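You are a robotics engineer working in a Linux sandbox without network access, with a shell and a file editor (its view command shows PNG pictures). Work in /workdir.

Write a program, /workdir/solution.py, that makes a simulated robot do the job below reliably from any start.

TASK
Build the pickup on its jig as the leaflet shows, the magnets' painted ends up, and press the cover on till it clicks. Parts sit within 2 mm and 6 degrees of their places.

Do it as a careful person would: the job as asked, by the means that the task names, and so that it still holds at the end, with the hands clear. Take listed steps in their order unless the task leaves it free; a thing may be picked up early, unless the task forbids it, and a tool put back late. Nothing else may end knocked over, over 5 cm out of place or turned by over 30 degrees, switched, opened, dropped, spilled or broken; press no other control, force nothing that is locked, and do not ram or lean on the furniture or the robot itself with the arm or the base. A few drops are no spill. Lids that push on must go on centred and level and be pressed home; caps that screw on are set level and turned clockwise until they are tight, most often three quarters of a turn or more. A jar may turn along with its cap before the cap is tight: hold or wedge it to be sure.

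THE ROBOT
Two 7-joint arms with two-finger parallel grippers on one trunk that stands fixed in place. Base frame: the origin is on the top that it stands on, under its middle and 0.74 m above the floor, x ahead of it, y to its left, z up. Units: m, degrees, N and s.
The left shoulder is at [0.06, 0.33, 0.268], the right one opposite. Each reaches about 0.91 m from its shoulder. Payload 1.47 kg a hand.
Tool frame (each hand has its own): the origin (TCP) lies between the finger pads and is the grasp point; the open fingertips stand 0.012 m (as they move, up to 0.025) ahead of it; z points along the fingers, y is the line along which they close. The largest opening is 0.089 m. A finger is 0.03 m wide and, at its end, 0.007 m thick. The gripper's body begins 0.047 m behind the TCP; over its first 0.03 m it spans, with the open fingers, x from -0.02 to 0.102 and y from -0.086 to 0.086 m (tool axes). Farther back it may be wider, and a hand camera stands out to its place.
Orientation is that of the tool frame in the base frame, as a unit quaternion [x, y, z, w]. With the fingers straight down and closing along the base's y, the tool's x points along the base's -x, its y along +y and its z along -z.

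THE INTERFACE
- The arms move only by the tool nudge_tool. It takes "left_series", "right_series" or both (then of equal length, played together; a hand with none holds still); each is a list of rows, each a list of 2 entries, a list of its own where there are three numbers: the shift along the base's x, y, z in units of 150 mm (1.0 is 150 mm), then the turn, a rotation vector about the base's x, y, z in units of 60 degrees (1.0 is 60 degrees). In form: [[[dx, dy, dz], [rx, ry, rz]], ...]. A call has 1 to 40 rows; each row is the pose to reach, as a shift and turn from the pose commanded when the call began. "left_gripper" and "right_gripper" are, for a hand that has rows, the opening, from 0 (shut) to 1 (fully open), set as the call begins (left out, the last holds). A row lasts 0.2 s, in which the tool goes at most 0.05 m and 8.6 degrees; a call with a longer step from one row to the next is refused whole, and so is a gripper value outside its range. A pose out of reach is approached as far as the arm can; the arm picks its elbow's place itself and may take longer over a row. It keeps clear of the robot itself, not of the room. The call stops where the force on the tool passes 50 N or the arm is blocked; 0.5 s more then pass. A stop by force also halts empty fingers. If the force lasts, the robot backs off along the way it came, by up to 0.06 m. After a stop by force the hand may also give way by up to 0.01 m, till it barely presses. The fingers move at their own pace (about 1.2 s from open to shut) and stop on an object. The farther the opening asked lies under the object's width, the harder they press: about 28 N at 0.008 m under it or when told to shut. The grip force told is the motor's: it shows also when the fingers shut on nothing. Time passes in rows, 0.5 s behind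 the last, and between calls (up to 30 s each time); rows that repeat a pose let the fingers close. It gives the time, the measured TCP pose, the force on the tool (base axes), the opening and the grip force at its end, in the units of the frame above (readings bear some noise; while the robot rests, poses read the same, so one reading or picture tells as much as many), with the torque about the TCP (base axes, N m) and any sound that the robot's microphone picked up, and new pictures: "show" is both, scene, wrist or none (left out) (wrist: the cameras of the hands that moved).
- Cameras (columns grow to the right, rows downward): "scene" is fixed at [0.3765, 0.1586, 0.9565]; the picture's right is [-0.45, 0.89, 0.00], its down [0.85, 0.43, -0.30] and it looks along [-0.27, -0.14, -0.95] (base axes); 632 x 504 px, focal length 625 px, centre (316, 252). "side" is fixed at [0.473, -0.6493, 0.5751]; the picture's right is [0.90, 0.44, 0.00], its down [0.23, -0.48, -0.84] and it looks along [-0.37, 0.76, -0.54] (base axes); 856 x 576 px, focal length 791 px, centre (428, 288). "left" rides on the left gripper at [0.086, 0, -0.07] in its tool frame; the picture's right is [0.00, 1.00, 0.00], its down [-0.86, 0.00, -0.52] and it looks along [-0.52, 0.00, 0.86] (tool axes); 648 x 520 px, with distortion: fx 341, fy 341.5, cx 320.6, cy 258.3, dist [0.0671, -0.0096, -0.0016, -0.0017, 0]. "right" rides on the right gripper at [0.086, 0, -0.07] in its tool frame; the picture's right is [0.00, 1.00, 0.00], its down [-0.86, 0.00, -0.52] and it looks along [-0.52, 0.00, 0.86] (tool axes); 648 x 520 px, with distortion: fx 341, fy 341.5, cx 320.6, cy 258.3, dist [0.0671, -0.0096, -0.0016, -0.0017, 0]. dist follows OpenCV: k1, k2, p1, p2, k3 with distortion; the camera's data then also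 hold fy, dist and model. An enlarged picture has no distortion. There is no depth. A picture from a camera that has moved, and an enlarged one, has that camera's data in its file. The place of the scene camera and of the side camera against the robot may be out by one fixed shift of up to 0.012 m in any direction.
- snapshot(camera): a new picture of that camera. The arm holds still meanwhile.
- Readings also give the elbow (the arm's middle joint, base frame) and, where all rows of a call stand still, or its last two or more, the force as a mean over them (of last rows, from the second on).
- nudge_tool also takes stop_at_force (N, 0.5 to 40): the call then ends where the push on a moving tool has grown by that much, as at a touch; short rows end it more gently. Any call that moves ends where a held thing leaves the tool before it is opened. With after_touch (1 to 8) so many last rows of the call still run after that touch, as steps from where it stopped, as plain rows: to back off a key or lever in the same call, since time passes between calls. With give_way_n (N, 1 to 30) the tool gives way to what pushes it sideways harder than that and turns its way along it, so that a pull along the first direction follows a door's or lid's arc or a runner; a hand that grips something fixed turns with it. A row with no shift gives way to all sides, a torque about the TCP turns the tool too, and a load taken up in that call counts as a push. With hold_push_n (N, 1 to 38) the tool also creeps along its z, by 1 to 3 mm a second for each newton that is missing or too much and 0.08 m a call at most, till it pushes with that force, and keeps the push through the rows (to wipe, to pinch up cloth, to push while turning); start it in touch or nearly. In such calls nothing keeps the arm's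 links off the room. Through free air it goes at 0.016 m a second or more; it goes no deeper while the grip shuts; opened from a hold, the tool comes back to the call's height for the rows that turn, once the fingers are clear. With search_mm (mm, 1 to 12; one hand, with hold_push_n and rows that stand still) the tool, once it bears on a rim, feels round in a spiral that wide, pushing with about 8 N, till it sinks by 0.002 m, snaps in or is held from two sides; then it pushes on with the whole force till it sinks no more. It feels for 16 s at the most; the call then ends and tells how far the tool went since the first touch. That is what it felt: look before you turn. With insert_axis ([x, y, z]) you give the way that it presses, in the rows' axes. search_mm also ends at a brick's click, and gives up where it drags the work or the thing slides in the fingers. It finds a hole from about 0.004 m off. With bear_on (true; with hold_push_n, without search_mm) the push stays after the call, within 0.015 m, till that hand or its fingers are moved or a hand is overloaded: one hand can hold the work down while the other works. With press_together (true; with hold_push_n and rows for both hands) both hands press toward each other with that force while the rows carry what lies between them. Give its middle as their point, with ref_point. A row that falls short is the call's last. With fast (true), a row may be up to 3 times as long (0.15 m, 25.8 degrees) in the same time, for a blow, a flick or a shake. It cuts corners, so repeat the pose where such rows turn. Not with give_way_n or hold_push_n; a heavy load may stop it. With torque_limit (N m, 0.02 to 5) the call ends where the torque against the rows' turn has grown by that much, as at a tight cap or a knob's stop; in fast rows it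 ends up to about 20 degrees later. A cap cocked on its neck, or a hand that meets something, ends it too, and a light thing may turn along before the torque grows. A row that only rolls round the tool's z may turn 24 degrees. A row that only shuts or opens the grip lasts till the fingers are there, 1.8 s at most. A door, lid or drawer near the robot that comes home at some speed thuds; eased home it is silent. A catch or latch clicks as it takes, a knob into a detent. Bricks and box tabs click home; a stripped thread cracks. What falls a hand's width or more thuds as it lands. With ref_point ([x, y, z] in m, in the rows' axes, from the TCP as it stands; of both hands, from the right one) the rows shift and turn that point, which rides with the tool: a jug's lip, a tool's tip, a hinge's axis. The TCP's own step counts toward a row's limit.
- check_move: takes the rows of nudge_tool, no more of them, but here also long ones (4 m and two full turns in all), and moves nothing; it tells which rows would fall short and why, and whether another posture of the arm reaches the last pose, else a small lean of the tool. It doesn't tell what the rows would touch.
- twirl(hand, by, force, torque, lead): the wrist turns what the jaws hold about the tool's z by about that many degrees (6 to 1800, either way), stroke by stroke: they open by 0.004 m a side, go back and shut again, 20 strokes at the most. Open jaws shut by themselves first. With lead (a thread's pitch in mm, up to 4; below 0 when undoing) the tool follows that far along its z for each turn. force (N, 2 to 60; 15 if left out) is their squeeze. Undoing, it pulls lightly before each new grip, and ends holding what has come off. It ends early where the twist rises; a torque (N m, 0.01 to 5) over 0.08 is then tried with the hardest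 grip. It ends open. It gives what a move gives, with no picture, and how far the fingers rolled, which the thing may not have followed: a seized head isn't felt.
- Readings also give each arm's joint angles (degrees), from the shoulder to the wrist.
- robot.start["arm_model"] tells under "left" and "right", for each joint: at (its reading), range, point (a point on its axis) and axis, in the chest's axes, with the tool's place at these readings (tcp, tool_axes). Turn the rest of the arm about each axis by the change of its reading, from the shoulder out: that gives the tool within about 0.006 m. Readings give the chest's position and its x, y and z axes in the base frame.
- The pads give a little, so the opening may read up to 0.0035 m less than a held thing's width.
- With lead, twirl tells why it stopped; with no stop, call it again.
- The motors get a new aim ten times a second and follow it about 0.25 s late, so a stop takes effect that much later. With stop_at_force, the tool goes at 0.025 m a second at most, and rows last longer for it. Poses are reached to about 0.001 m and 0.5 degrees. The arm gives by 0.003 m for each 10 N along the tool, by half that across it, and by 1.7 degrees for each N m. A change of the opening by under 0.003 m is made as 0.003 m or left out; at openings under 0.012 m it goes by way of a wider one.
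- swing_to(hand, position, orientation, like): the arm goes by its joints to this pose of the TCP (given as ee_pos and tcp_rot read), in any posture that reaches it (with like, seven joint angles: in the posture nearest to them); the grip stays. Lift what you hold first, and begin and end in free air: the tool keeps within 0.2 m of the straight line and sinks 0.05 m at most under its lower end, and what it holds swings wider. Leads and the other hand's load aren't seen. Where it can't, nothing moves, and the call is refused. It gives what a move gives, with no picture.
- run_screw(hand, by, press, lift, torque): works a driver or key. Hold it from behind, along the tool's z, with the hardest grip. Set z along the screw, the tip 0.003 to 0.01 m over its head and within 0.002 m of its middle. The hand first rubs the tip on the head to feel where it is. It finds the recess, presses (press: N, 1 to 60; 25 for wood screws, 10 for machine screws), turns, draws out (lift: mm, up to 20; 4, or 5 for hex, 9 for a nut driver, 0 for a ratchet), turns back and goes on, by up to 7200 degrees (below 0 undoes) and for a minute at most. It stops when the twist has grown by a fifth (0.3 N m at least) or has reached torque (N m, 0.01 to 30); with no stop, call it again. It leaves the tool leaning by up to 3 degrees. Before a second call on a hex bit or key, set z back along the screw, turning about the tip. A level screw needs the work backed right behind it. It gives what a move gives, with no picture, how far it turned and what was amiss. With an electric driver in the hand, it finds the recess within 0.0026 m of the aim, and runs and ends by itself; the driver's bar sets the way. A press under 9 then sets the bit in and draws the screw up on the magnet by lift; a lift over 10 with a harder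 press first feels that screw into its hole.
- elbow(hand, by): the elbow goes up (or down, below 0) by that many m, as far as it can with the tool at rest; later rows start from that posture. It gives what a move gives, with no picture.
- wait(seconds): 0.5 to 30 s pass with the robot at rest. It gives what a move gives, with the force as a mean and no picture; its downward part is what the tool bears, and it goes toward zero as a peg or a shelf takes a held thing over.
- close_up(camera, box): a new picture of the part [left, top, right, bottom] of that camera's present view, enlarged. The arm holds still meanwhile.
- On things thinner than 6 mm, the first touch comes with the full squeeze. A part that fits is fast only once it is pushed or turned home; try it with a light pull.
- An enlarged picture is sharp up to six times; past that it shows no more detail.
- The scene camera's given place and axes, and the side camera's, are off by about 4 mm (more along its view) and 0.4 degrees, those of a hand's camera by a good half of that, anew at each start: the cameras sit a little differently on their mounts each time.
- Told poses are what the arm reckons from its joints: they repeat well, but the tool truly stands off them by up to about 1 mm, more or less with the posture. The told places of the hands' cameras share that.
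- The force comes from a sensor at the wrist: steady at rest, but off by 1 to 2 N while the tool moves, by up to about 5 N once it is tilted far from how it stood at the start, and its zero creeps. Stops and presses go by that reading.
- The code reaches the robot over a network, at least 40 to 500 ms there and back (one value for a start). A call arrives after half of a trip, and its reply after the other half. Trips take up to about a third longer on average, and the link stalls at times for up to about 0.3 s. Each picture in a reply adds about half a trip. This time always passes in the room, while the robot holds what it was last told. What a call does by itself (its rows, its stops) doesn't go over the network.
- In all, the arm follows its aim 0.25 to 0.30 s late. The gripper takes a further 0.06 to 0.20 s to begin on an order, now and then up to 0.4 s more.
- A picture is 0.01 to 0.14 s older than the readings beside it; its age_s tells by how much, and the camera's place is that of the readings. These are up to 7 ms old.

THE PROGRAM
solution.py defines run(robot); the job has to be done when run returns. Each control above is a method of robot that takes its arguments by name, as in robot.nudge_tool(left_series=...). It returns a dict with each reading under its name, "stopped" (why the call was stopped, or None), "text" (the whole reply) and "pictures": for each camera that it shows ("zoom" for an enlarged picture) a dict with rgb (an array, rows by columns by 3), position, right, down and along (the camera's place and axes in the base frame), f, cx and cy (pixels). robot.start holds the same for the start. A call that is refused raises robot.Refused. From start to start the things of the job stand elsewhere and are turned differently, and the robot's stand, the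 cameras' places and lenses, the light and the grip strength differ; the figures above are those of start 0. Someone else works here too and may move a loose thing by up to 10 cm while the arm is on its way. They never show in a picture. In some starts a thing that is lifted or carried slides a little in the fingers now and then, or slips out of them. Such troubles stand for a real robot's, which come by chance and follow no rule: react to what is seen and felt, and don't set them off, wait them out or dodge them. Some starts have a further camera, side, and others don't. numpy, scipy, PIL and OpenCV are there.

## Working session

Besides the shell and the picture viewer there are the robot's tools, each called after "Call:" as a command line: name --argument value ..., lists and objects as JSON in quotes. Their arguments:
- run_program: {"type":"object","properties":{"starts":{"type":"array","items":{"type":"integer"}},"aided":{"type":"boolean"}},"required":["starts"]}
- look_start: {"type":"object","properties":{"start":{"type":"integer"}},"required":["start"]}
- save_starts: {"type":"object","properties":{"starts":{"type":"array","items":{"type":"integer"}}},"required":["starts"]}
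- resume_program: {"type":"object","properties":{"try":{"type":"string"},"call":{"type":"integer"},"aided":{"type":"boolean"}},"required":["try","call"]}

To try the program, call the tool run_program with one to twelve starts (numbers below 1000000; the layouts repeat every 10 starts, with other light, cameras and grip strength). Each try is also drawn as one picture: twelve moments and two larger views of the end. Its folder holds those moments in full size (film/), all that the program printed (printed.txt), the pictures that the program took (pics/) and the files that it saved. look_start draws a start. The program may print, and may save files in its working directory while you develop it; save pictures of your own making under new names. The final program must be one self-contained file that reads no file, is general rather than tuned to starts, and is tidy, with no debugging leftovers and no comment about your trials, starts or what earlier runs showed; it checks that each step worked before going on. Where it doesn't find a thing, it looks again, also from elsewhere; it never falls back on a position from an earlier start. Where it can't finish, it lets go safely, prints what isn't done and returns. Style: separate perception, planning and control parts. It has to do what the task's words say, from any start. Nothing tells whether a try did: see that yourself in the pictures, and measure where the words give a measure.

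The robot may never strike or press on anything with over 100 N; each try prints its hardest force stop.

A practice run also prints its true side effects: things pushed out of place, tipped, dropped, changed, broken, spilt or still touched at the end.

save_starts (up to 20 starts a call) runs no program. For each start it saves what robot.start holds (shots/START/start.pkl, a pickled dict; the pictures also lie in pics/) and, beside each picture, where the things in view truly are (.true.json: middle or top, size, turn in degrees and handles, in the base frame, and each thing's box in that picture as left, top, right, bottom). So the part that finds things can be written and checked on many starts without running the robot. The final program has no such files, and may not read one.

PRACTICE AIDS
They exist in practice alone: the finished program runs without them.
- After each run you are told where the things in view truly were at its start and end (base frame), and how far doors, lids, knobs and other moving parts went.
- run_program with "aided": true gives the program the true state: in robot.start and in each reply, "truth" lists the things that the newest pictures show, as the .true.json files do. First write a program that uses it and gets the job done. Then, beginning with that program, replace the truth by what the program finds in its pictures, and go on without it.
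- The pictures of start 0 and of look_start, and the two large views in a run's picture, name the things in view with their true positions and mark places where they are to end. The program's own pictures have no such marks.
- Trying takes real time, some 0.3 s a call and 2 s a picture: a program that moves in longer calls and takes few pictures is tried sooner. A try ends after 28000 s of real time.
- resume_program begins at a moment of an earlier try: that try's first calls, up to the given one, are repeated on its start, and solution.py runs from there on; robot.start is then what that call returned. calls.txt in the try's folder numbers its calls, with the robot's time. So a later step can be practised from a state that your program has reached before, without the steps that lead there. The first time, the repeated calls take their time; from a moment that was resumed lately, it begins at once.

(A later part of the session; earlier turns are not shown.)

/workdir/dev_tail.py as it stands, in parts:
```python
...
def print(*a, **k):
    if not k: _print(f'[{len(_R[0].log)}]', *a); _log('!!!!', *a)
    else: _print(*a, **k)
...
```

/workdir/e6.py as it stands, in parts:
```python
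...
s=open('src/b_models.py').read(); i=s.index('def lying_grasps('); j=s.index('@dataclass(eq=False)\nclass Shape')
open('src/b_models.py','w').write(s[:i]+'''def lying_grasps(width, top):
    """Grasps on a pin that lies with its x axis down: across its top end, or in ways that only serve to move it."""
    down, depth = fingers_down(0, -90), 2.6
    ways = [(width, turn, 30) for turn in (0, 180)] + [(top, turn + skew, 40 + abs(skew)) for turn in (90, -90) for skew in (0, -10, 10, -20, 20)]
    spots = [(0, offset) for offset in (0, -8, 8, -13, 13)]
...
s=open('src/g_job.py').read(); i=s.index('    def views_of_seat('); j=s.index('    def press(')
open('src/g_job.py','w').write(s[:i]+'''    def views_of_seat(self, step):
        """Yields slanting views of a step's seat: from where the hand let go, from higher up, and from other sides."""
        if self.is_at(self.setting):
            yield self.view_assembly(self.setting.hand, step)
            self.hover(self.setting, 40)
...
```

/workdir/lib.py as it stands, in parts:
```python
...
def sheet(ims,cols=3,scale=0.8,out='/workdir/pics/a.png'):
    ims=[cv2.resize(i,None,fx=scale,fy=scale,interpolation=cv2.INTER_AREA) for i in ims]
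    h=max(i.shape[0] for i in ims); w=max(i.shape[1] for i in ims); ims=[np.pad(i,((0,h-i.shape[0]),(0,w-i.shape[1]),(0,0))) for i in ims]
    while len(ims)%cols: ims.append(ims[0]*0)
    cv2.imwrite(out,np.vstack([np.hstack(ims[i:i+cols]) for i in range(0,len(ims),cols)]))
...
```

Call:
run_program --starts '[64,65,66,67,68,69,70,71,72,73,74,75]' --aided false

```text
start 64: the program ran to its end; ended at 400 s after 250 calls; force stops 0; side effects: none; picture: runs/056_start64/film.png
truly, at the start (base frame, m): copper base plate middle [0.108, 0.179, 0.018], turned -92.0 degrees; wound bobbin middle [0.172, 0.177, 0.017], turned -92.0 degrees; blue-tipped pole magnet middle [0.082, 0.063, 0.01], turned 96.0 degrees; blue-tipped pole magnet middle [0.177, -0.192, 0.02], turned 90.0 degrees; red-tipped pole magnet middle [0.223, -0.13, 0.011], turned 86.0 degrees; red-tipped pole magnet middle [0.142, -0.16, 0.011], turned -116.0 degrees; blue-tipped pole magnet middle [0.212, -0.185, 0.01], turned 80.0 degrees; blue-tipped pole magnet middle [0.22, -0.225, 0.01], turned -120.0 degrees; pickup cover middle [0.284, 0.126, 0.007], turned -119.0 degrees; pickup leaflet middle [0.483, 0.055, 0.133], turned -94.0 degrees; magnet rack middle [0.177, -0.18, 0.009], turned -90.0 degrees; pickup parts board middle [0.171, 0.177, 0.009], turned -92.0 degrees; pickup jig middle [0.167, 0.03, 0.019], turned -90.0 degrees; yellow patch lead middle [0.403, -0.516, 0.003]
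truly, at the end (base frame, m): copper base plate middle [0.163, 0.03, 0.028], turned -90.0 degrees; wound bobbin middle [0.163, 0.03, 0.037], turned -90.0 degrees; blue-tipped pole magnet middle [0.167, 0.004, 0.039], turned 80.0 degrees; blue-tipped pole magnet middle [0.167, 0.046, 0.039], turned 62.0 degrees; red-tipped pole magnet middle [0.167, 0.035, 0.04], turned 74.0 degrees; red-tipped pole magnet middle [0.167, 0.025, 0.04], turned -131.0 degrees; blue-tipped pole magnet middle [0.167, 0.056, 0.039], turned 75.0 degrees; blue-tipped pole magnet middle [0.167, 0.015, 0.039], turned -180.0 degrees; pickup cover middle [0.167, 0.03, 0.039], turned -90.0 degrees

start 65: the program ran to its end; ended at 537 s after 346 calls; force stops 0; side effects: none; picture: runs/056_start65/film.png
truly, at the start (base frame, m): copper base plate middle [0.116, 0.054, 0.018], turned -93.0 degrees; wound bobbin middle [0.18, 0.05, 0.017], turned -93.0 degrees; blue-tipped pole magnet middle [0.28, -0.29, 0.01], turned -118.0 degrees; blue-tipped pole magnet middle [0.153, -0.347, 0.01], turned 29.0 degrees; red-tipped pole magnet middle [0.214, -0.308, 0.011], turned 69.0 degrees; red-tipped pole magnet middle [0.215, -0.366, 0.011], turned -122.0 degrees; blue-tipped pole magnet middle [0.184, -0.318, 0.02], turned 89.0 degrees; blue-tipped pole magnet middle [0.139, -0.381, 0.01], turned 173.0 degrees; pickup cover middle [0.241, 0.047, 0.016], turned -93.0 degrees; pickup leaflet middle [0.462, -0.066, 0.133], turned -83.0 degrees; red plug middle [0.219, -0.75, 0.006], turned 90.0 degrees; red patch lead middle [0.239, -0.667, 0.003]; red plug middle [0.259, -0.75, 0.006], turned 86.0 degrees; blue plug middle [0.301, -0.75, 0.006], turned 125.0 degrees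; blue patch lead middle [0.321, -0.666, 0.003]; blue plug middle [0.341, -0.75, 0.006], turned 87.0 degrees
truly, at the end (base frame, m): copper base plate middle [0.163, -0.12, 0.028], turned -90.0 degrees; wound bobbin middle [0.163, -0.12, 0.037], turned -90.0 degrees; blue-tipped pole magnet middle [0.167, -0.105, 0.039], turned -130.0 degrees; blue-tipped pole magnet middle [0.167, -0.146, 0.039], turned 39.0 degrees; red-tipped pole magnet middle [0.167, -0.126, 0.04], turned 82.0 degrees; red-tipped pole magnet middle [0.167, -0.115, 0.04], turned -96.0 degrees; blue-tipped pole magnet middle [0.167, -0.136, 0.039], turned 90.0 degrees; blue-tipped pole magnet middle [0.167, -0.094, 0.039], turned -83.0 degrees; pickup cover middle [0.167, -0.12, 0.039], turned -90.0 degrees

start 66: the program ran to its end; ended at 431 s after 276 calls; force stops 0; side effects: none; picture: runs/056_start66/film.png
truly, at the start (base frame, m): copper base plate middle [0.115, 0.2, 0.018], turned -100.0 degrees; wound bobbin middle [0.178, 0.189, 0.017], turned -100.0 degrees; blue-tipped pole magnet middle [0.236, -0.279, 0.01], turned -100.0 degrees; blue-tipped pole magnet middle [0.136, -0.214, 0.01], turned 140.0 degrees; red-tipped pole magnet middle [0.227, -0.163, 0.011], turned 157.0 degrees; red-tipped pole magnet middle [0.141, -0.169, 0.003], turned -90.0 degrees; blue-tipped pole magnet middle [0.219, -0.194, 0.01], turned 11.0 degrees; blue-tipped pole magnet middle [0.177, -0.216, 0.02], turned 90.0 degrees; pickup cover middle [0.28, 0.139, 0.014], turned 164.0 degrees; pickup leaflet middle [0.504, 0.052, 0.133], turned -77.0 degrees; yellow patch lead middle [0.403, -0.516, 0.003]; blue patch lead middle [0.321, -0.516, 0.003]; yellow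 plug middle [0.423, -0.6, 0.006], turned 65.0 degrees; yellow plug middle [0.383, -0.6, 0.006], turned 96.0 degrees; pickup parts board middle [0.177, 0.189, 0.009], turned -100.0 degrees; blue plug middle [0.341, -0.6, 0.006], turned 87.0 degrees
truly, at the end (base frame, m): copper base plate middle [0.163, 0.03, 0.028], turned -90.0 degrees; wound bobbin middle [0.163, 0.03, 0.037], turned -90.0 degrees; blue-tipped pole magnet middle [0.167, 0.046, 0.039], turned -90.0 degrees; blue-tipped pole magnet middle [0.167, 0.004, 0.039], turned 108.0 degrees; red-tipped pole magnet middle [0.167, 0.035, 0.04], turned 165.0 degrees; red-tipped pole magnet middle [0.167, 0.025, 0.04], turned -120.0 degrees; blue-tipped pole magnet middle [0.167, 0.056, 0.039], turned 12.0 degrees; blue-tipped pole magnet middle [0.167, 0.014, 0.039], turned -178.0 degrees; pickup cover middle [0.167, 0.03, 0.039], turned 90.0 degrees

start 67: the program ran to its end; ended at 505 s after 301 calls; force stops 0; side effects: none; picture: runs/056_start67/film.png
truly, at the start (base frame, m): copper base plate middle [0.107, 0.146, 0.018], turned -79.0 degrees; wound bobbin middle [0.172, 0.192, 0.017], turned 72.0 degrees; blue-tipped pole magnet middle [0.288, -0.131, 0.01], turned 28.0 degrees; blue-tipped pole magnet middle [0.218, -0.263, 0.003], turned -175.0 degrees; blue-tipped pole magnet middle [0.205, -0.286, 0.01], turned -102.0 degrees; blue-tipped pole magnet middle [0.173, -0.285, 0.02], turned 69.0 degrees; pickup cover middle [0.282, 0.179, 0.013], turned -120.0 degrees; pickup leaflet middle [0.499, -0.031, 0.133], turned -76.0 degrees; yellow patch lead middle [0.403, -0.566, 0.003]; magnet rack middle [0.186, -0.252, 0.009], turned -111.0 degrees; blue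 patch lead middle [0.321, -0.566, 0.003]; pickup jig middle [0.167, -0.02, 0.019], turned -90.0 degrees; red patch lead middle [0.239, -0.567, 0.003]; pickup parts board middle [0.169, 0.158, 0.009], turned -79.0 degrees; yellow plug middle [0.423, -0.65, 0.006], turned 65.0 degrees; yellow plug middle [0.383, -0.65, 0.006], turned 96.0 degrees
truly, at the end (base frame, m): copper base plate middle [0.163, -0.02, 0.028], turned -90.0 degrees; wound bobbin middle [0.163, -0.02, 0.037], turned -90.0 degrees; blue-tipped pole magnet middle [0.167, -0.004, 0.039], turned 45.0 degrees; blue-tipped pole magnet middle [0.167, -0.046, 0.039], turned -150.0 degrees; red-tipped pole magnet middle [0.167, -0.014, 0.04], turned 75.0 degrees; red-tipped pole magnet middle [0.167, -0.025, 0.04], turned 57.0 degrees; blue-tipped pole magnet middle [0.167, -0.035, 0.039], turned -165.0 degrees; blue-tipped pole magnet middle [0.167, 0.006, 0.039], turned 75.0 degrees; pickup cover middle [0.167, -0.02, 0.039], turned -90.0 degrees
blue magnet in hole 6: it had to be set down for another grasp

start 68: the program ran to its end; ended at 478 s after 309 calls; force stops 0; side effects: none; picture: runs/056_start68/film.png
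truly, at the start (base frame, m): copper base plate middle [0.106, 0.025, 0.018], turned -94.0 degrees; wound bobbin middle [0.17, 0.021, 0.017], turned -94.0 degrees; blue-tipped pole magnet middle [0.25, -0.333, 0.01], turned -125.0 degrees; blue-tipped pole magnet middle [0.177, -0.344, 0.02], turned -145.0 degrees; red-tipped pole magnet middle [0.209, -0.412, 0.011], turned 27.0 degrees; red-tipped pole magnet middle [0.222, -0.379, 0.011], turned 29.0 degrees; blue-tipped pole magnet middle [0.225, -0.327, 0.01], turned -35.0 degrees; blue-tipped pole magnet middle [0.137, -0.409, 0.01], turned -15.0 degrees; pickup cover middle [0.303, -0.074, 0.007], turned -62.0 degrees; pickup leaflet middle [0.496, -0.121, 0.133], turned -79.0 degrees; red plug middle [0.219, -0.8, 0.006], turned 90.0 degrees; red patch lead middle [0.24, -0.717, 0.003]; red plug middle [0.259, -0.8, 0.006], turned 86.0 degrees; blue plug middle [0.301, -0.8, 0.006], turned 125.0 degrees; pickup parts board middle [0.169, 0.021, 0.009], turned -94.0 degrees; blue patch lead middle [0.321, -0.716, 0.003]
truly, at the end (base frame, m): copper base plate middle [0.163, -0.17, 0.028], turned -90.0 degrees; wound bobbin middle [0.163, -0.17, 0.037], turned -90.0 degrees; blue-tipped pole magnet middle [0.167, -0.154, 0.039], turned -146.0 degrees; blue-tipped pole magnet middle [0.167, -0.144, 0.039], turned -136.0 degrees; red-tipped pole magnet middle [0.167, -0.175, 0.04], turned 44.0 degrees; red-tipped pole magnet middle [0.167, -0.165, 0.04], turned 22.0 degrees; blue-tipped pole magnet middle [0.167, -0.186, 0.039], turned -33.0 degrees; blue-tipped pole magnet middle [0.167, -0.196, 0.039], turned 88.0 degrees; pickup cover middle [0.167, -0.17, 0.039], turned -90.0 degrees

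start 69: the program ran to its end; ended at 409 s after 275 calls; force stops 0; side effects: none; picture: runs/056_start69/film.png
truly, at the start (base frame, m): copper base plate middle [0.117, 0.088, 0.018], turned -88.0 degrees; wound bobbin middle [0.181, 0.09, 0.017], turned -88.0 degrees; blue-tipped pole magnet middle [0.099, -0.22, 0.01], turned 129.0 degrees; red-tipped pole magnet middle [0.135, -0.225, 0.011], turned 116.0 degrees; red-tipped pole magnet middle [0.225, -0.312, 0.011], turned -142.0 degrees; blue-tipped pole magnet middle [0.145, -0.268, 0.01], turned 119.0 degrees; blue-tipped pole magnet middle [0.141, -0.247, 0.01], turned 18.0 degrees; pickup cover middle [0.31, 0.058, 0.012], turned 31.0 degrees; pickup leaflet middle [0.505, -0.114, 0.133], turned -80.0 degrees; yellow patch lead middle [0.403, -0.616, 0.003]; blue patch lead middle [0.321, -0.616, 0.003]; red patch lead middle [0.24, -0.617, 0.003]; yellow plug middle [0.383, -0.7, 0.006], turned 96.0 degrees; blue plug middle [0.341, -0.7, 0.006], turned 87.0 degrees; yellow plug middle [0.423, -0.7, 0.006], turned 65.0 degrees; blue plug middle [0.301, -0.7, 0.006], turned 125.0 degrees
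truly, at the end (base frame, m): copper base plate middle [0.163, -0.07, 0.028], turned -90.0 degrees; wound bobbin middle [0.163, -0.07, 0.037], turned -90.0 degrees; blue-tipped pole magnet middle [0.167, -0.086, 0.039], turned 165.0 degrees; blue-tipped pole magnet middle [0.167, -0.055, 0.039], turned -47.0 degrees; red-tipped pole magnet middle [0.167, -0.075, 0.04], turned 120.0 degrees; red-tipped pole magnet middle [0.167, -0.065, 0.04], turned -152.0 degrees; blue-tipped pole magnet middle [0.167, -0.096, 0.039], turned 66.0 degrees; blue-tipped pole magnet middle [0.167, -0.044, 0.039], turned 57.0 degrees; pickup cover middle [0.167, -0.07, 0.039], turned 90.0 degrees
blue magnet in hole 6: the fingers met something on their way down

start 70: the program ran to its end; ended at 525 s after 282 calls; force stops 0; side effects: none; picture: runs/056_start70/film.png
truly, at the start (base frame, m): copper base plate middle [0.188, -0.175, 0.018], turned 92.0 degrees; wound bobbin middle [0.113, -0.235, 0.017], turned 162.0 degrees; blue-tipped pole magnet middle [0.219, -0.036, 0.01], turned 3.0 degrees; blue-tipped pole magnet middle [0.093, 0.198, 0.01], turned -110.0 degrees; red-tipped pole magnet middle [0.166, 0.228, 0.011], turned -4.0 degrees; red-tipped pole magnet middle [0.165, 0.171, 0.011], turned 44.0 degrees; blue-tipped pole magnet middle [0.075, 0.136, 0.01], turned -132.0 degrees; blue-tipped pole magnet middle [0.123, 0.216, 0.02], turned -90.0 degrees; pickup cover middle [0.023, -0.14, 0.013], turned -77.0 degrees; pickup parts board middle [0.125, -0.178, 0.009], turned 92.0 degrees; pickup jig middle [0.133, -0.03, 0.019], turned 90.0 degrees; magnet rack middle [0.123, 0.18, 0.009], turned 90.0 degrees
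truly, at the end (base frame, m): copper base plate middle [0.137, -0.031, 0.028], turned 90.0 degrees; wound bobbin middle [0.137, -0.03, 0.037], turned 90.0 degrees; blue-tipped pole magnet middle [0.133, -0.046, 0.039], turned 75.0 degrees; blue-tipped pole magnet middle [0.133, -0.004, 0.039], turned 108.0 degrees; red-tipped pole magnet middle [0.133, -0.025, 0.04], turned 57.0 degrees; red-tipped pole magnet middle [0.133, -0.035, 0.04], turned -32.0 degrees; blue-tipped pole magnet middle [0.133, -0.015, 0.039], turned -105.0 degrees; blue-tipped pole magnet middle [0.133, -0.056, 0.039], turned -89.0 degrees; pickup cover middle [0.133, -0.031, 0.039], turned -90.0 degrees

start 71: the program ran to its end; ended at 469 s after 282 calls; force stops 0; side effects: none; picture: runs/056_start71/film.png
truly, at the start (base frame, m): copper base plate middle [0.116, 0.02, 0.018], turned -88.0 degrees; wound bobbin middle [0.18, 0.022, 0.017], turned -88.0 degrees; blue-tipped pole magnet middle [0.103, -0.237, 0.01], turned -165.0 degrees; blue-tipped pole magnet middle [0.208, -0.401, 0.01], turned 106.0 degrees; red-tipped pole magnet middle [0.177, -0.344, 0.021], turned 90.0 degrees; red-tipped pole magnet middle [0.144, -0.406, 0.011], turned 37.0 degrees; blue-tipped pole magnet middle [0.215, -0.369, 0.01], turned -91.0 degrees; blue-tipped pole magnet middle [0.134, -0.431, 0.01], turned -4.0 degrees; pickup cover middle [0.241, 0.025, 0.016], turned -88.0 degrees; pickup leaflet middle [0.477, -0.176, 0.133], turned -76.0 degrees; red plug middle [0.219, -0.8, 0.006], turned 90.0 degrees; red patch lead middle [0.239, -0.717, 0.003]; red plug middle [0.259, -0.8, 0.006], turned 86.0 degrees; blue plug middle [0.301, -0.8, 0.006], turned 125.0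 degrees; blue patch lead middle [0.321, -0.716, 0.003]; blue plug middle [0.341, -0.8, 0.006], turned 87.0 degrees
truly, at the end (base frame, m): copper base plate middle [0.163, -0.17, 0.028], turned -90.0 degrees; wound bobbin middle [0.163, -0.17, 0.037], turned -90.0 degrees; blue-tipped pole magnet middle [0.167, -0.186, 0.039], turned -146.0 degrees; blue-tipped pole magnet middle [0.167, -0.144, 0.039], turned 165.0 degrees; red-tipped pole magnet middle [0.167, -0.165, 0.04], turned 90.0 degrees; red-tipped pole magnet middle [0.167, -0.176, 0.04], turned 138.0 degrees; blue-tipped pole magnet middle [0.167, -0.155, 0.039], turned -7.0 degrees; blue-tipped pole magnet middle [0.167, -0.196, 0.039], turned 75.0 degrees; pickup cover middle [0.167, -0.17, 0.039], turned -90.0 degrees

start 72: the program ran to its end; ended at 354 s after 246 calls; force stops 0; side effects: none; picture: runs/056_start72/film.png
truly, at the start (base frame, m): copper base plate middle [0.124, 0.197, 0.018], turned -90.0 degrees; wound bobbin middle [0.213, 0.226, 0.017], turned 74.0 degrees; blue-tipped pole magnet middle [0.109, -0.151, 0.01], turned 13.0 degrees; blue-tipped pole magnet middle [0.212, -0.156, 0.01], turned -39.0 degrees; red-tipped pole magnet middle [0.136, -0.121, 0.011], turned -144.0 degrees; red-tipped pole magnet middle [0.206, -0.209, 0.011], turned -61.0 degrees; blue-tipped pole magnet middle [0.177, -0.168, 0.02], turned 90.0 degrees; blue-tipped pole magnet middle [0.14, -0.169, 0.01], turned 1.0 degrees; pickup cover middle [0.299, 0.155, 0.013], turned -163.0 degrees; pickup leaflet middle [0.501, -0.013, 0.133], turned -95.0 degrees; pickup parts board middle [0.187, 0.197, 0.009], turned -90.0 degrees; pickup jig middle [0.167,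 0.03, 0.019], turned -90.0 degrees; magnet rack middle [0.177, -0.18, 0.009], turned -90.0 degrees; yellow patch lead middle [0.403, -0.516, 0.003]; blue patch lead middle [0.321, -0.516, 0.003]
truly, at the end (base frame, m): copper base plate middle [0.163, 0.03, 0.028], turned -90.0 degrees; wound bobbin middle [0.163, 0.03, 0.037], turned -90.0 degrees; blue-tipped pole magnet middle [0.167, 0.056, 0.039], turned 37.0 degrees; blue-tipped pole magnet middle [0.167, 0.045, 0.039], turned 32.0 degrees; red-tipped pole magnet middle [0.167, 0.035, 0.04], turned -128.0 degrees; red-tipped pole magnet middle [0.167, 0.025, 0.04], turned -15.0 degrees; blue-tipped pole magnet middle [0.167, 0.014, 0.039], turned 88.0 degrees; blue-tipped pole magnet middle [0.167, 0.004, 0.039], turned 15.0 degrees; pickup cover middle [0.167, 0.03, 0.039], turned -90.0 degrees

start 73: the program ran to its end; ended at 404 s after 252 calls; force stops 0; side effects: none; picture: runs/056_start73/film.png
truly, at the start (base frame, m): copper base plate middle [0.114, 0.12, 0.018], turned -90.0 degrees; wound bobbin middle [0.171, 0.171, 0.017], turned 96.0 degrees; blue-tipped pole magnet middle [0.118, -0.195, 0.01], turned 172.0 degrees; blue-tipped pole magnet middle [0.227, -0.328, 0.01], turned 171.0 degrees; red-tipped pole magnet middle [0.209, -0.232, 0.011], turned -22.0 degrees; red-tipped pole magnet middle [0.177, -0.34, 0.021], turned 90.0 degrees; blue-tipped pole magnet middle [0.177, -0.268, 0.02], turned 90.0 degrees; blue-tipped pole magnet middle [0.177, -0.316, 0.02], turned 90.0 degrees; pickup cover middle [0.286, 0.097, 0.011], turned 84.0 degrees; pickup leaflet middle [0.502, -0.035, 0.133], turned -84.0 degrees; yellow patch lead middle [0.403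, -0.616, 0.003]; blue patch lead middle [0.321, -0.616, 0.003]; yellow plug middle [0.423, -0.7, 0.006], turned 65.0 degrees; yellow plug middle [0.383, -0.7, 0.006], turned 96.0 degrees; blue plug middle [0.341, -0.7, 0.006], turned 87.0 degrees; red plug middle [0.219, -0.7, 0.006], turned 90.0 degrees
truly, at the end (base frame, m): copper base plate middle [0.163, -0.07, 0.028], turned -90.0 degrees; wound bobbin middle [0.163, -0.07, 0.037], turned -90.0 degrees; blue-tipped pole magnet middle [0.167, -0.055, 0.039], turned 136.0 degrees; blue-tipped pole magnet middle [0.167, -0.086, 0.039], turned -173.0 degrees; red-tipped pole magnet middle [0.167, -0.065, 0.04], turned -14.0 degrees; red-tipped pole magnet middle [0.167, -0.076, 0.04], turned 30.0 degrees; blue-tipped pole magnet middle [0.167, -0.045, 0.039], turned 88.0 degrees; blue-tipped pole magnet middle [0.167, -0.096, 0.039], turned 30.0 degrees; pickup cover middle [0.167, -0.07, 0.039], turned -90.0 degrees

start 74: the program ran to its end; ended at 437 s after 260 calls; force stops 0; side effects: none; picture: runs/056_start74/film.png
truly, at the start (base frame, m): copper base plate middle [0.108, 0.179, 0.018], turned -92.0 degrees; wound bobbin middle [0.172, 0.177, 0.017], turned -92.0 degrees; blue-tipped pole magnet middle [0.082, 0.063, 0.01], turned 96.0 degrees; blue-tipped pole magnet middle [0.177, -0.192, 0.02], turned 90.0 degrees; red-tipped pole magnet middle [0.223, -0.13, 0.011], turned 86.0 degrees; red-tipped pole magnet middle [0.142, -0.16, 0.011], turned -116.0 degrees; blue-tipped pole magnet middle [0.212, -0.185, 0.01], turned 80.0 degrees; blue-tipped pole magnet middle [0.22, -0.225, 0.01], turned -120.0 degrees; pickup cover middle [0.284, 0.126, 0.007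], turned -119.0 degrees; pickup leaflet middle [0.483, 0.055, 0.133], turned -94.0 degrees; magnet rack middle [0.177, -0.18, 0.009], turned -90.0 degrees; pickup parts board middle [0.171, 0.177, 0.009], turned -92.0 degrees; pickup jig middle [0.167, 0.03, 0.019], turned -90.0 degrees
truly, at the end (base frame, m): copper base plate middle [0.163, 0.03, 0.028], turned -90.0 degrees; wound bobbin middle [0.163, 0.03, 0.037], turned -90.0 degrees; blue-tipped pole magnet middle [0.168, 0.003, 0.039], turned 105.0 degrees; blue-tipped pole magnet middle [0.167, 0.045, 0.039], turned 89.0 degrees; red-tipped pole magnet middle [0.167, 0.035, 0.04], turned 75.0 degrees; red-tipped pole magnet middle [0.167, 0.024, 0.04], turned -134.0 degrees; blue-tipped pole magnet middle [0.168, 0.055, 0.039], turned 47.0 degrees; blue-tipped pole magnet middle [0.168, 0.014, 0.039], turned -165.0 degrees; pickup cover middle [0.167, 0.03, 0.039], turned -90.0 degrees
cover: it can't be made out between the fingers

start 75: the program ran to its end; ended at 542 s after 323 calls; force stops 0; side effects: none; picture: runs/056_start75/film.png
truly, at the start (base frame, m): copper base plate middle [0.116, 0.054, 0.018], turned -93.0 degrees; wound bobbin middle [0.18, 0.05, 0.017], turned -93.0 degrees; blue-tipped pole magnet middle [0.28, -0.29, 0.01], turned -118.0 degrees; blue-tipped pole magnet middle [0.153, -0.347, 0.01], turned 29.0 degrees; red-tipped pole magnet middle [0.214, -0.308, 0.011], turned 69.0 degrees; red-tipped pole magnet middle [0.215, -0.366, 0.011], turned -122.0 degrees; blue-tipped pole magnet middle [0.184, -0.318, 0.02], turned 89.0 degrees; blue-tipped pole magnet middle [0.139, -0.381, 0.01], turned 173.0 degrees; pickup cover middle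 [0.241, 0.047, 0.016], turned -93.0 degrees; pickup leaflet middle [0.462, -0.066, 0.133], turned -83.0 degrees; red plug middle [0.219, -0.75, 0.006], turned 90.0 degrees; red plug middle [0.259, -0.75, 0.006], turned 86.0 degrees; red patch lead middle [0.239, -0.667, 0.003]; blue plug middle [0.301, -0.75, 0.006], turned 125.0 degrees; blue patch lead middle [0.321, -0.666, 0.003]; blue plug middle [0.341, -0.75, 0.006], turned 87.0 degrees
truly, at the end (base frame, m): copper base plate middle [0.163, -0.12, 0.028], turned -90.0 degrees; wound bobbin middle [0.163, -0.12, 0.037], turned -90.0 degrees; blue-tipped pole magnet middle [0.167, -0.104, 0.039], turned -116.0 degrees; blue-tipped pole magnet middle [0.167, -0.146, 0.039], turned 15.0 degrees; red-tipped pole magnet middle [0.167, -0.125, 0.04], turned 21.0 degrees; red-tipped pole magnet middle [0.167, -0.115, 0.04], turned -108.0 degrees; blue-tipped pole magnet middle [0.167, -0.136, 0.039], turned 139.0 degrees; blue-tipped pole magnet middle [0.167, -0.094, 0.039], turned -104.0 degrees; pickup cover middle [0.167, -0.12, 0.039], turned -90.0 degrees
```

```bash
cd /workdir && ls runs/056_start64 runs/056_start64/film; head -c 1500 runs/056_start64/calls.txt; echo; tail -n 12 runs/056_start64/calls.txt | cut -c1-200; for s in 64 65 66 67 68 69 70 71 72 73 74 75; do echo "$s: $(grep -ciE 'click|snap' runs/056_start$s/calls.txt) $(cat runs/056_start$s/printed.txt | tr '\n' '|')"; done; cat chk.sh; md5sum solution.py
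```

```text
runs/056_start64:
calls.txt
film
film.png
pics
printed.txt
solution.py

runs/056_start64/film:
00_0s.png
01_16s.png
02_66s.png
03_83s.png
04_103s.png
05_129s.png
06_152s.png
07_194s.png
08_235s.png
09_278s.png
10_347s.png
11_400s.png
1 1.3 s nudge_tool
2 2.8 s nudge_tool
3 5.3 s swing_to
4 7.7 s swing_to
5 11.2 s swing_to
6 14.8 s swing_to
7 16.5 s nudge_tool
8 16.6 s close_up
9 17.2 s close_up
10 19.0 s swing_to
11 19.2 s close_up
12 21.4 s swing_to
13 23.4 s swing_to
14 25.8 s swing_to
15 28.2 s swing_to
16 29.9 s nudge_tool
17 30.1 s close_up
18 30.6 s close_up
19 35.6 s swing_to
20 37.6 s swing_to
21 37.8 s close_up
22 66.4 s swing_to
23 68.1 s swing_to
24 70.4 s swing_to
25 72.5 s swing_to
26 75.0 s swing_to
27 75.9 s nudge_tool
28 76.1 s close_up
29 77.8 s nudge_tool
30 79.3 s nudge_tool
31 79.5 s close_up
32 80.5 s nudge_tool
33 83.3 s nudge_tool
34 84.8 s nudge_tool
35 86.9 s nudge_tool
36 87.2 s check_move
37 90.1 s nudge_tool
38 90.2 s close_up
39 91.5 s nudge_tool
40 91.7 s close_up
41 92.8 s nudge_tool
42 93.8 s nudge_tool
43 96.0 s nudge_tool
44 97.3 s nudge_tool
45 98.7 s nudge_tool
46 98.8 s close_up
47 100.9 s nudge_tool
48 102.6 s swing_to
49 103.9 s nudge_tool
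50 104.1 s close_up
51 107.2 s nudge_tool
52 108.5 s nudge_tool
53 108.7 s close_up
54 109.8 s nudge_tool
55 112.5 s nudge_tool
56 114.0 s nudge_tool
57 115.3 s nudge_tool
58 115.6 s check_move
59 118.5 s nudge_tool
60 118.7 s close_up
61 120.1 s nudge_tool
62 120.3 s close_up
63 121.4 s nudge_tool
64 122.3 s nudge_tool
65 124.4 s nudge_tool
66 125.8 s nudge_tool
67 127.1 s nudge_tool
68 127.2 s close_up
69 129.2 s nudge_tool
70 131.8 s swing_to
71 134.4 s swing_to
72 137.0 s swing_to
73 138.8 s swing_to
74 140.3 s swing_to
75 142.
239 382.2 s nudge_tool
240 383.7 s swing_to
241 384.8 s nudge_tool
242 385.7 s nudge_tool
243 386.6 s nudge_tool
244 390.4 s nudge_tool
245 391.3 s nudge_tool
246 392.5 s nudge_tool
247 393.6 s nudge_tool
248 395.4 s swing_to
249 398.0 s swing_to
250 400.2 s swing_to
64: 0 
65: 0 
66: 0 
67: 0 blue magnet in hole 6: it had to be set down for another grasp|
68: 0 
69: 0 blue magnet in hole 6: the fingers met something on their way down|
70: 0 
71: 0 
72: 0 
73: 0 
74: 0 cover: it can't be made out between the fingers|
75: 0 
for r in runs/$1_*; do echo "== $r"; grep -E "leant|DROP|SHORT|glide False|!!!!|slide_rack True|clear_beside True|set_aside.*\(([1-9]|0\.[1-9])|look_closer|out of reach|route None|search=True|thud|lift_of None|dq [2-9][0-9]|dq 1[0-9][0-9]" $r/log.txt | sed -E 's/ +/ /g; s/F \[[^]]*\]//; s/\[ /[/g; s/\(0\.0s\)//' | cut -c1-${2:-130} | head -${3:-14}; echo "refused $(grep -c REFUSED $r/log.txt)"; done
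cafd863208c7d682c103526247a6cf75  solution.py
```

View /workdir/runs/056_start74/film.png

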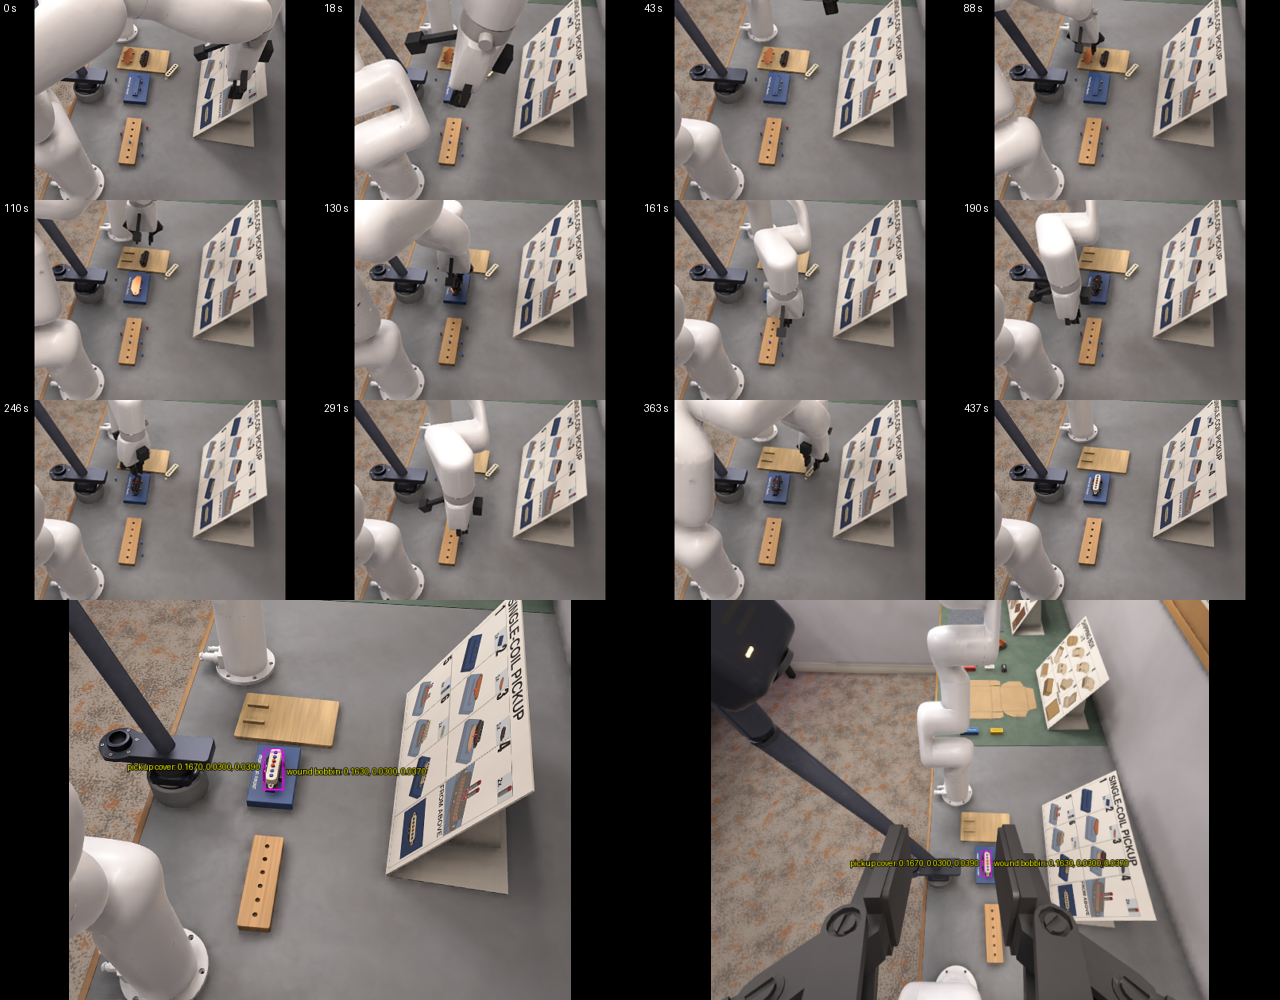

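```bash
cd /workdir && for s in 64 65 66 67 68 69 70 71 72 73 74 75; do echo "$s: $(ls runs/056_start$s/pics/*.png | wc -l) pics, last: $(ls runs/056_start$s/pics/*.png | tail -n 2 | xargs -n1 basename | tr '\n' ' ')"; done; cat crop.py | head -20; python3 -c "
from PIL import Image
print(Image.open('runs/056_start74/film.png').size, Image.open('runs/056_start74/film/00_0s.png').size)"
```

```text
64: 56 pics, last: 267_zoom.png 273_zoom.png 
65: 64 pics, last: 368_zoom.png 374_zoom.png 
66: 61 pics, last: 294_zoom.png 300_zoom.png 
67: 65 pics, last: 326_zoom.png 333_zoom.png 
68: 59 pics, last: 329_zoom.png 335_zoom.png 
69: 64 pics, last: 294_zoom.png 301_zoom.png 
70: 61 pics, last: 301_zoom.png 307_zoom.png 
71: 57 pics, last: 303_zoom.png 309_zoom.png 
72: 56 pics, last: 264_zoom.png 270_zoom.png 
73: 58 pics, last: 269_zoom.png 276_zoom.png 
74: 58 pics, last: 274_zoom.png 278_zoom.png 
75: 63 pics, last: 335_zoom.png 341_zoom.png 
# crop.py RUN x y z radius k1 k2 ... : enlarged crops round a point
exec(open('sn.py').read().split("if __name__")[0])
def crop(v,p,r,size=240,things=()):
    c=v.project(np.array(p,float)); s=size/(2*r*v.scale(np.array(p,float)))
    im=cv2.warpAffine(rgb(v),np.array([[s,0,size/2-s*c[0]],[0,s,size/2-s*c[1]]]),(size,size),flags=cv2.INTER_CUBIC)
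    for t,col in zip(things,[(0,255,0),(0,255,255),(255,0,255)]*9):
        e=facing_edges(t.edges,v.eye,t.blinds); e=e[v.shows(e[:,0])]
        for x in (v.project(e[:,0])-c)*s+size/2: cv2.circle(im,(int(x[0]*16),int(x[1]*16)),10,col,-1,cv2.LINE_AA,4)
    return im
if __name__=='__main__':
    ims=[]
    for spec in sys.argv[1:]:
        run,p,ks=spec.split(':'); R=Run(run); *p,r=map(float,p.split(','))
        for k in ks.split(','):
            v=R.view(int(k.strip('d'))); im=crop(v,p,r,things=R.things(int(k.strip('d'))) if 'd' in k else ()); cv2.putText(im,f'{k} {v.scale(np.array(p)):.1f}',(5,18),0,0.55,(0,255,255),1); ims.append(im)
    sheet(ims,5,1.0)
(1280, 1000) (640, 400)
```

```bash
cd /workdir && cat > lastsheet.py <<'EOF'
import sys,glob,json,numpy as np,cv2
run=sys.argv[1]; ims=[]
for d in sorted(glob.glob(f'runs/{run}_start*'),key=lambda s:int(s.split('start')[1])):
    p=sorted(glob.glob(d+'/pics/*_zoom.png'))[-1]
    im=cv2.imread(p); im=cv2.resize(im,(360,289),interpolation=cv2.INTER_AREA)
    cv2.putText(im,d.split('start')[1],(5,22),0,0.8,(0,255,255),2); ims.append(im)
while len(ims)%4: ims.append(ims[0]*0)
cv2.imwrite('sheet.png',np.vstack([np.hstack(ims[i:i+4]) for i in range(0,len(ims),4)]))
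EOF
python3 lastsheet.py 056; for s in 64 65 66 67 68 69 70 71 72 73 74 75; do echo "$s: $(tail -n 16 runs/056_start$s/calls.txt | awk '{printf "%s", substr($4,1,1)}')"; done
```

```text
64: nnncnsnnnnnnnsss
65: nncnsnnnnnnnssss
66: nnnncnnnnnnnssss
67: cnnnnncnnnnnnnss
68: nnncnsnnnnnnnsss
69: nnnncnnnnnnnssss
70: nnnncnnnnnnnssss
71: nnnncnnnnnnnssss
72: nnnnncnnnnnnnsss
73: nnncnsnnnnnnnsss
74: sssnnnnnnnnnnnss
75: sssssnnnnnnnssss
```

View /workdir/sheet.png

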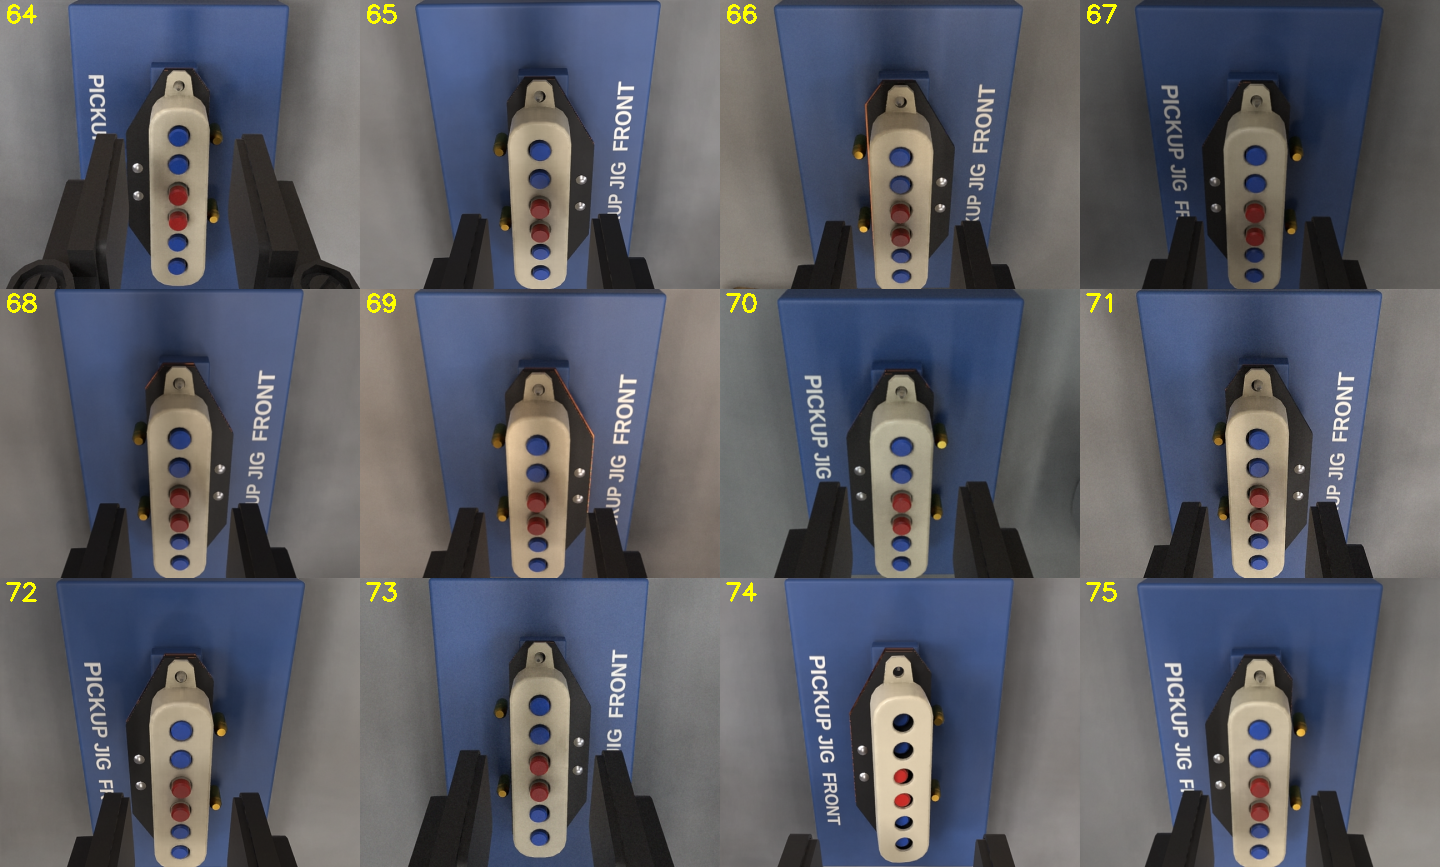

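```bash
cd /workdir && tail -n 36 runs/056_start74/calls.txt | tr '\n' ';'; echo; ls runs/056_start74/pics/*.png | tail -n 7; cat dev_tail.py | head -80; python3 - <<'EOF'
import glob,cv2,numpy as np
ps=sorted(glob.glob('/workdir/runs/056_start74/pics/*_zoom.png'))[-6:]
ims=[]
for p in ps:
    im=cv2.resize(cv2.imread(p),(480,385),interpolation=cv2.INTER_AREA); cv2.putText(im,p[-12:-9],(5,22),0,0.8,(0,255,255),2); ims.append(im)
cv2.imwrite('/workdir/sheet.png',np.vstack([np.hstack(ims[:3]),np.hstack(ims[3:])]))
EOF
```

```text
225 367.4 s nudge_tool;226 368.9 s nudge_tool;227 370.2 s nudge_tool;228 370.4 s check_move;229 373.2 s nudge_tool;230 373.4 s close_up;231 375.2 s nudge_tool;232 375.4 s close_up;233 376.6 s nudge_tool;234 377.5 s nudge_tool;235 379.3 s nudge_tool;236 396.8 s nudge_tool;237 397.0 s close_up;238 397.4 s close_up;239 399.6 s nudge_tool;240 400.5 s nudge_tool;241 401.9 s nudge_tool;242 402.1 s close_up;243 405.6 s swing_to;244 408.1 s swing_to;245 409.7 s swing_to;246 412.5 s swing_to;247 414.6 s swing_to;248 415.7 s nudge_tool;249 416.6 s nudge_tool;250 417.4 s nudge_tool;251 420.9 s nudge_tool;252 421.8 s nudge_tool;253 424.4 s nudge_tool;254 425.3 s nudge_tool;255 428.8 s nudge_tool;256 429.6 s nudge_tool;257 431.5 s nudge_tool;258 432.6 s nudge_tool;259 434.8 s swing_to;260 436.8 s swing_to;
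runs/056_start74/pics/254_zoom.png
runs/056_start74/pics/258_zoom.png
runs/056_start74/pics/265_zoom.png
runs/056_start74/pics/267_zoom.png
runs/056_start74/pics/273_zoom.png
runs/056_start74/pics/274_zoom.png
runs/056_start74/pics/278_zoom.png


import pickle as _pickle, time as _time, traceback as _tb, functools as _ft
np.set_printoptions(precision=1, suppress=True, linewidth=200)
_LOG = open('log.txt', 'w'); _R = [None]; _SNAP = []
def _log(*a):
    r = _R[0]; print(f'[{len(r.log):3d} {r.t:5.0f}]', *a, file=_LOG, flush=True)
class _Rec:
    def __init__(s, robot):
        s.r, s.start, s.Refused, s.log, s.t0, s.t, s.truth = robot, robot.start, robot.Refused, [], _time.time(), 0, {}
    def __getattr__(s, name):
        def f(**kw):
            try: r = getattr(s.r, name)(**kw)
            except s.r.Refused as e:
                s.log.append((name, kw, 'Refused: ' + str(e))); _log('   REFUSED', name, str(e)[:200]); raise
            s.log.append((name, kw, r)); s.t = r.get('t', s.t)
            if name == 'close_up':
                s.truth = r.get('truth', []); _log('   picture', kw['camera'])
            elif name == 'check_move':
                if 'short' in r['text']: _log('   check SHORT', r['text'][-170:])
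            else:
                h = kw.get('hand') or ('left' if 'left_series' in kw else 'right')
                extra = [l for l in r['text'].split('\n') if not l.startswith(('left_', 'right_', 'chest', 't:', 'left joints', 'right joints'))]
                q = np.array(r[h + '_joint angles'])
                _log('  ', name[:5], h[0], np.array(r[h + '_ee_pos']) * 1e3, 'w', round(r[h + '_grip_width'] * 1e3, 1), 'F', np.array(r[h + '_force']), q.round().astype(int),
                     ('dq %.0f' % np.abs(q - kw['like']).max()) if 'like' in kw else '', *[f'{k}={v}' for k, v in kw.items() if k in ('stop_at_force', 'search_mm')], ' | '.join(extra)[:170])
            return r
        return f
_NAME = {PLATE: 'copper base plate', BOBBIN: 'wound bobbin', COVER: 'pickup cover', JIG: 'pickup jig', RACK: 'magnet rack', BOARD: 'pickup parts board', RED_MAGNET: 'red-tipped pole magnet', BLUE_MAGNET: 'blue-tipped pole magnet', LEAFLET: 'pickup leaflet'}
def _s(t):
    if isinstance(t, Thing):
        s = f'<{t.shape.name[:6]} {t.pose[:3, 3]} y{heading(t.pose[:3, 0]):.0f} t{t.tilt:.1f} s{t.support:.2f}/{t.sight:.2f}'
        c = t.middle if t.shape not in (PLATE, BOBBIN) else t.middle - 4 * t.pose[:3, 1]
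        cand = [x for x in _R[0].truth if x['name'] == _NAME.get(t.shape) and 'centre' in x]
        if cand and t.shape is not LEAFLET:
            x = min(cand, key=lambda x: np.linalg.norm(np.array(x['centre']) * 1e3 - c)); e = c - np.array(x['centre']) * 1e3
            if np.linalg.norm(e) < 30: s += f" err{e} tt{x.get('tilt')}"
        return s + '>'
    if isinstance(t, Option):
        return f'<opt {t.hand} c{t.cost:.0f} {t.tool[:3, 3]} lean{angle_between(t.tool[:3, 2], -UP):.0f} yaw{heading(t.tool[:3, 0]):.0f} g{t.grasp.cost if t.grasp else 0:.0f} {None if t.posture is None else t.posture.round().astype(int)}>'
    if isinstance(t, Step): return t.name
    if isinstance(t, list): return '[' + ' '.join(_s(x) for x in t) + ']'
    if isinstance(t, np.ndarray): return str(t[:3, 3] if t.shape == (4, 4) else t)
    return str(t)
def _wrap(owner, name, show=lambda a, r: _s(r)):
    f = owner[name] if isinstance(owner, dict) else getattr(owner, name)
    def g(*a, **k):
        t0 = _time.process_time(); r = f(*a, **k); _log(name, show(a, r), f'({_time.process_time() - t0:.1f}s)'); return r
    owner.__setitem__(name, g) if isinstance(owner, dict) else setattr(owner, name, g)
def _snap(tag, view, things): _SNAP.append((len(_R[0].log), tag, view.pose, [(t.shape.name, t.pose) for t in things if t]))
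def _things(a, r): _snap('review', a[1], a[0].things); return '\n      '.join([''] + [_s(t) for t in a[0].things if a[1].frames(t.middle)])
_wrap(Bench, 'review', _things)
_wrap(Bench, 'measure', lambda a, r: (_snap('measure', a[2][0], [r]), _s(r))[1])
_wrap(Bench, 'sight_assembly', lambda a, r: (_snap('jig', a[1], [a[0].one(JIG)] + a[0].assembly()), f'{_s(r)} {_s(a[0].one(JIG))}')[1])
_wrap(Bench, 'lift_of')
_wrap(globals(), 'find_held', lambda a, r: (_snap('held', a[3], [r]), f'{_s(r)} moved {gap(a[2], inverse(a[1]) @ r.pose)}')[1])
_wrap(globals(), 'true_mount', lambda a, r: None if r is None else gap(inverse(a[1]) @ a[0].pose, r))
_wrap(Job, 'push_out'); _wrap(Job, 'poise', lambda a, r: f'{_s(r[0])} {r[0].stroke}'); _wrap(Job, 'carry'); _wrap(Job, 'plan_pick'); _wrap(Job, 'follow_up'); _wrap(Job, 'press'); _wrap(Job, 'insert', lambda a, r: f'search={a[3]} lift {r:.1f}'); _wrap(Job, 'set_aside'); _wrap(Job, 'slide_rack'); _wrap(Job, 'clear_beside'); _wrap(Job, 'look_closer'); _wrap(Job, 'look_behind_jig', lambda a, r: _s(a[0].bench.all(LEAFLET)))
_wrap(Planner, 'route', lambda a, r: r and len(r)); _wrap(Planner, 'explore', lambda a, r: r and len(r))
_wrap(Job, 'build', lambda a, r: '=========== done ' + a[1].name)
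_glide = Hands.glide
def _g(self, hand, way):
    arm, q = Arm(self.robot.start, hand), self.posture(hand)
    for p in way: q = q if q is None else arm.follow(q, p)
    r = _glide(self, hand, way); _log('glide', r, len(way), 'drift', None if q is None else (self.posture(hand) - q).round().astype(int)); return r
Hands.glide = _g
_DROP = DROPRATE; _MODE = 'DROPMODE'
if 'short' in _MODE: del STEPS[2:8]
_rng = np.random.default_rng(); _due = {}
class _Dropper:
    def __init__(s, robot): s.r, s.start, s.Refused, s.t, s.w = robot, robot.start, robot.Refused, 0, {}
    def drop(s, h, rows):
        _log('   DROP'); still = [[[0, 0, 0], [0, 0, 0]]]
        s.r.nudge_tool(**{h + '_series': rows or still, h + '_gripper': (s.w[h] + 0.008) / 0.0889}); del _due[h]
        r = s.r.nudge_tool(**{h + '_series': still, h + '_gripper': 0}); r['stopped'] = 'the held thing left the tool'; return r
    def __getattr__(s, name):
        def f(**kw):
            h = kw.get('hand') or kw.get('camera') or ('left' if 'left_series' in kw else 'right'); g = kw.get(h + '_gripper')
            if g: _due.pop(h, None)
            if name == 'nudge_tool' and h in _due and s.t + 0.2 * len(kw[h + '_series']) + 0.5 > _due[h] and len(kw) == 1:
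```

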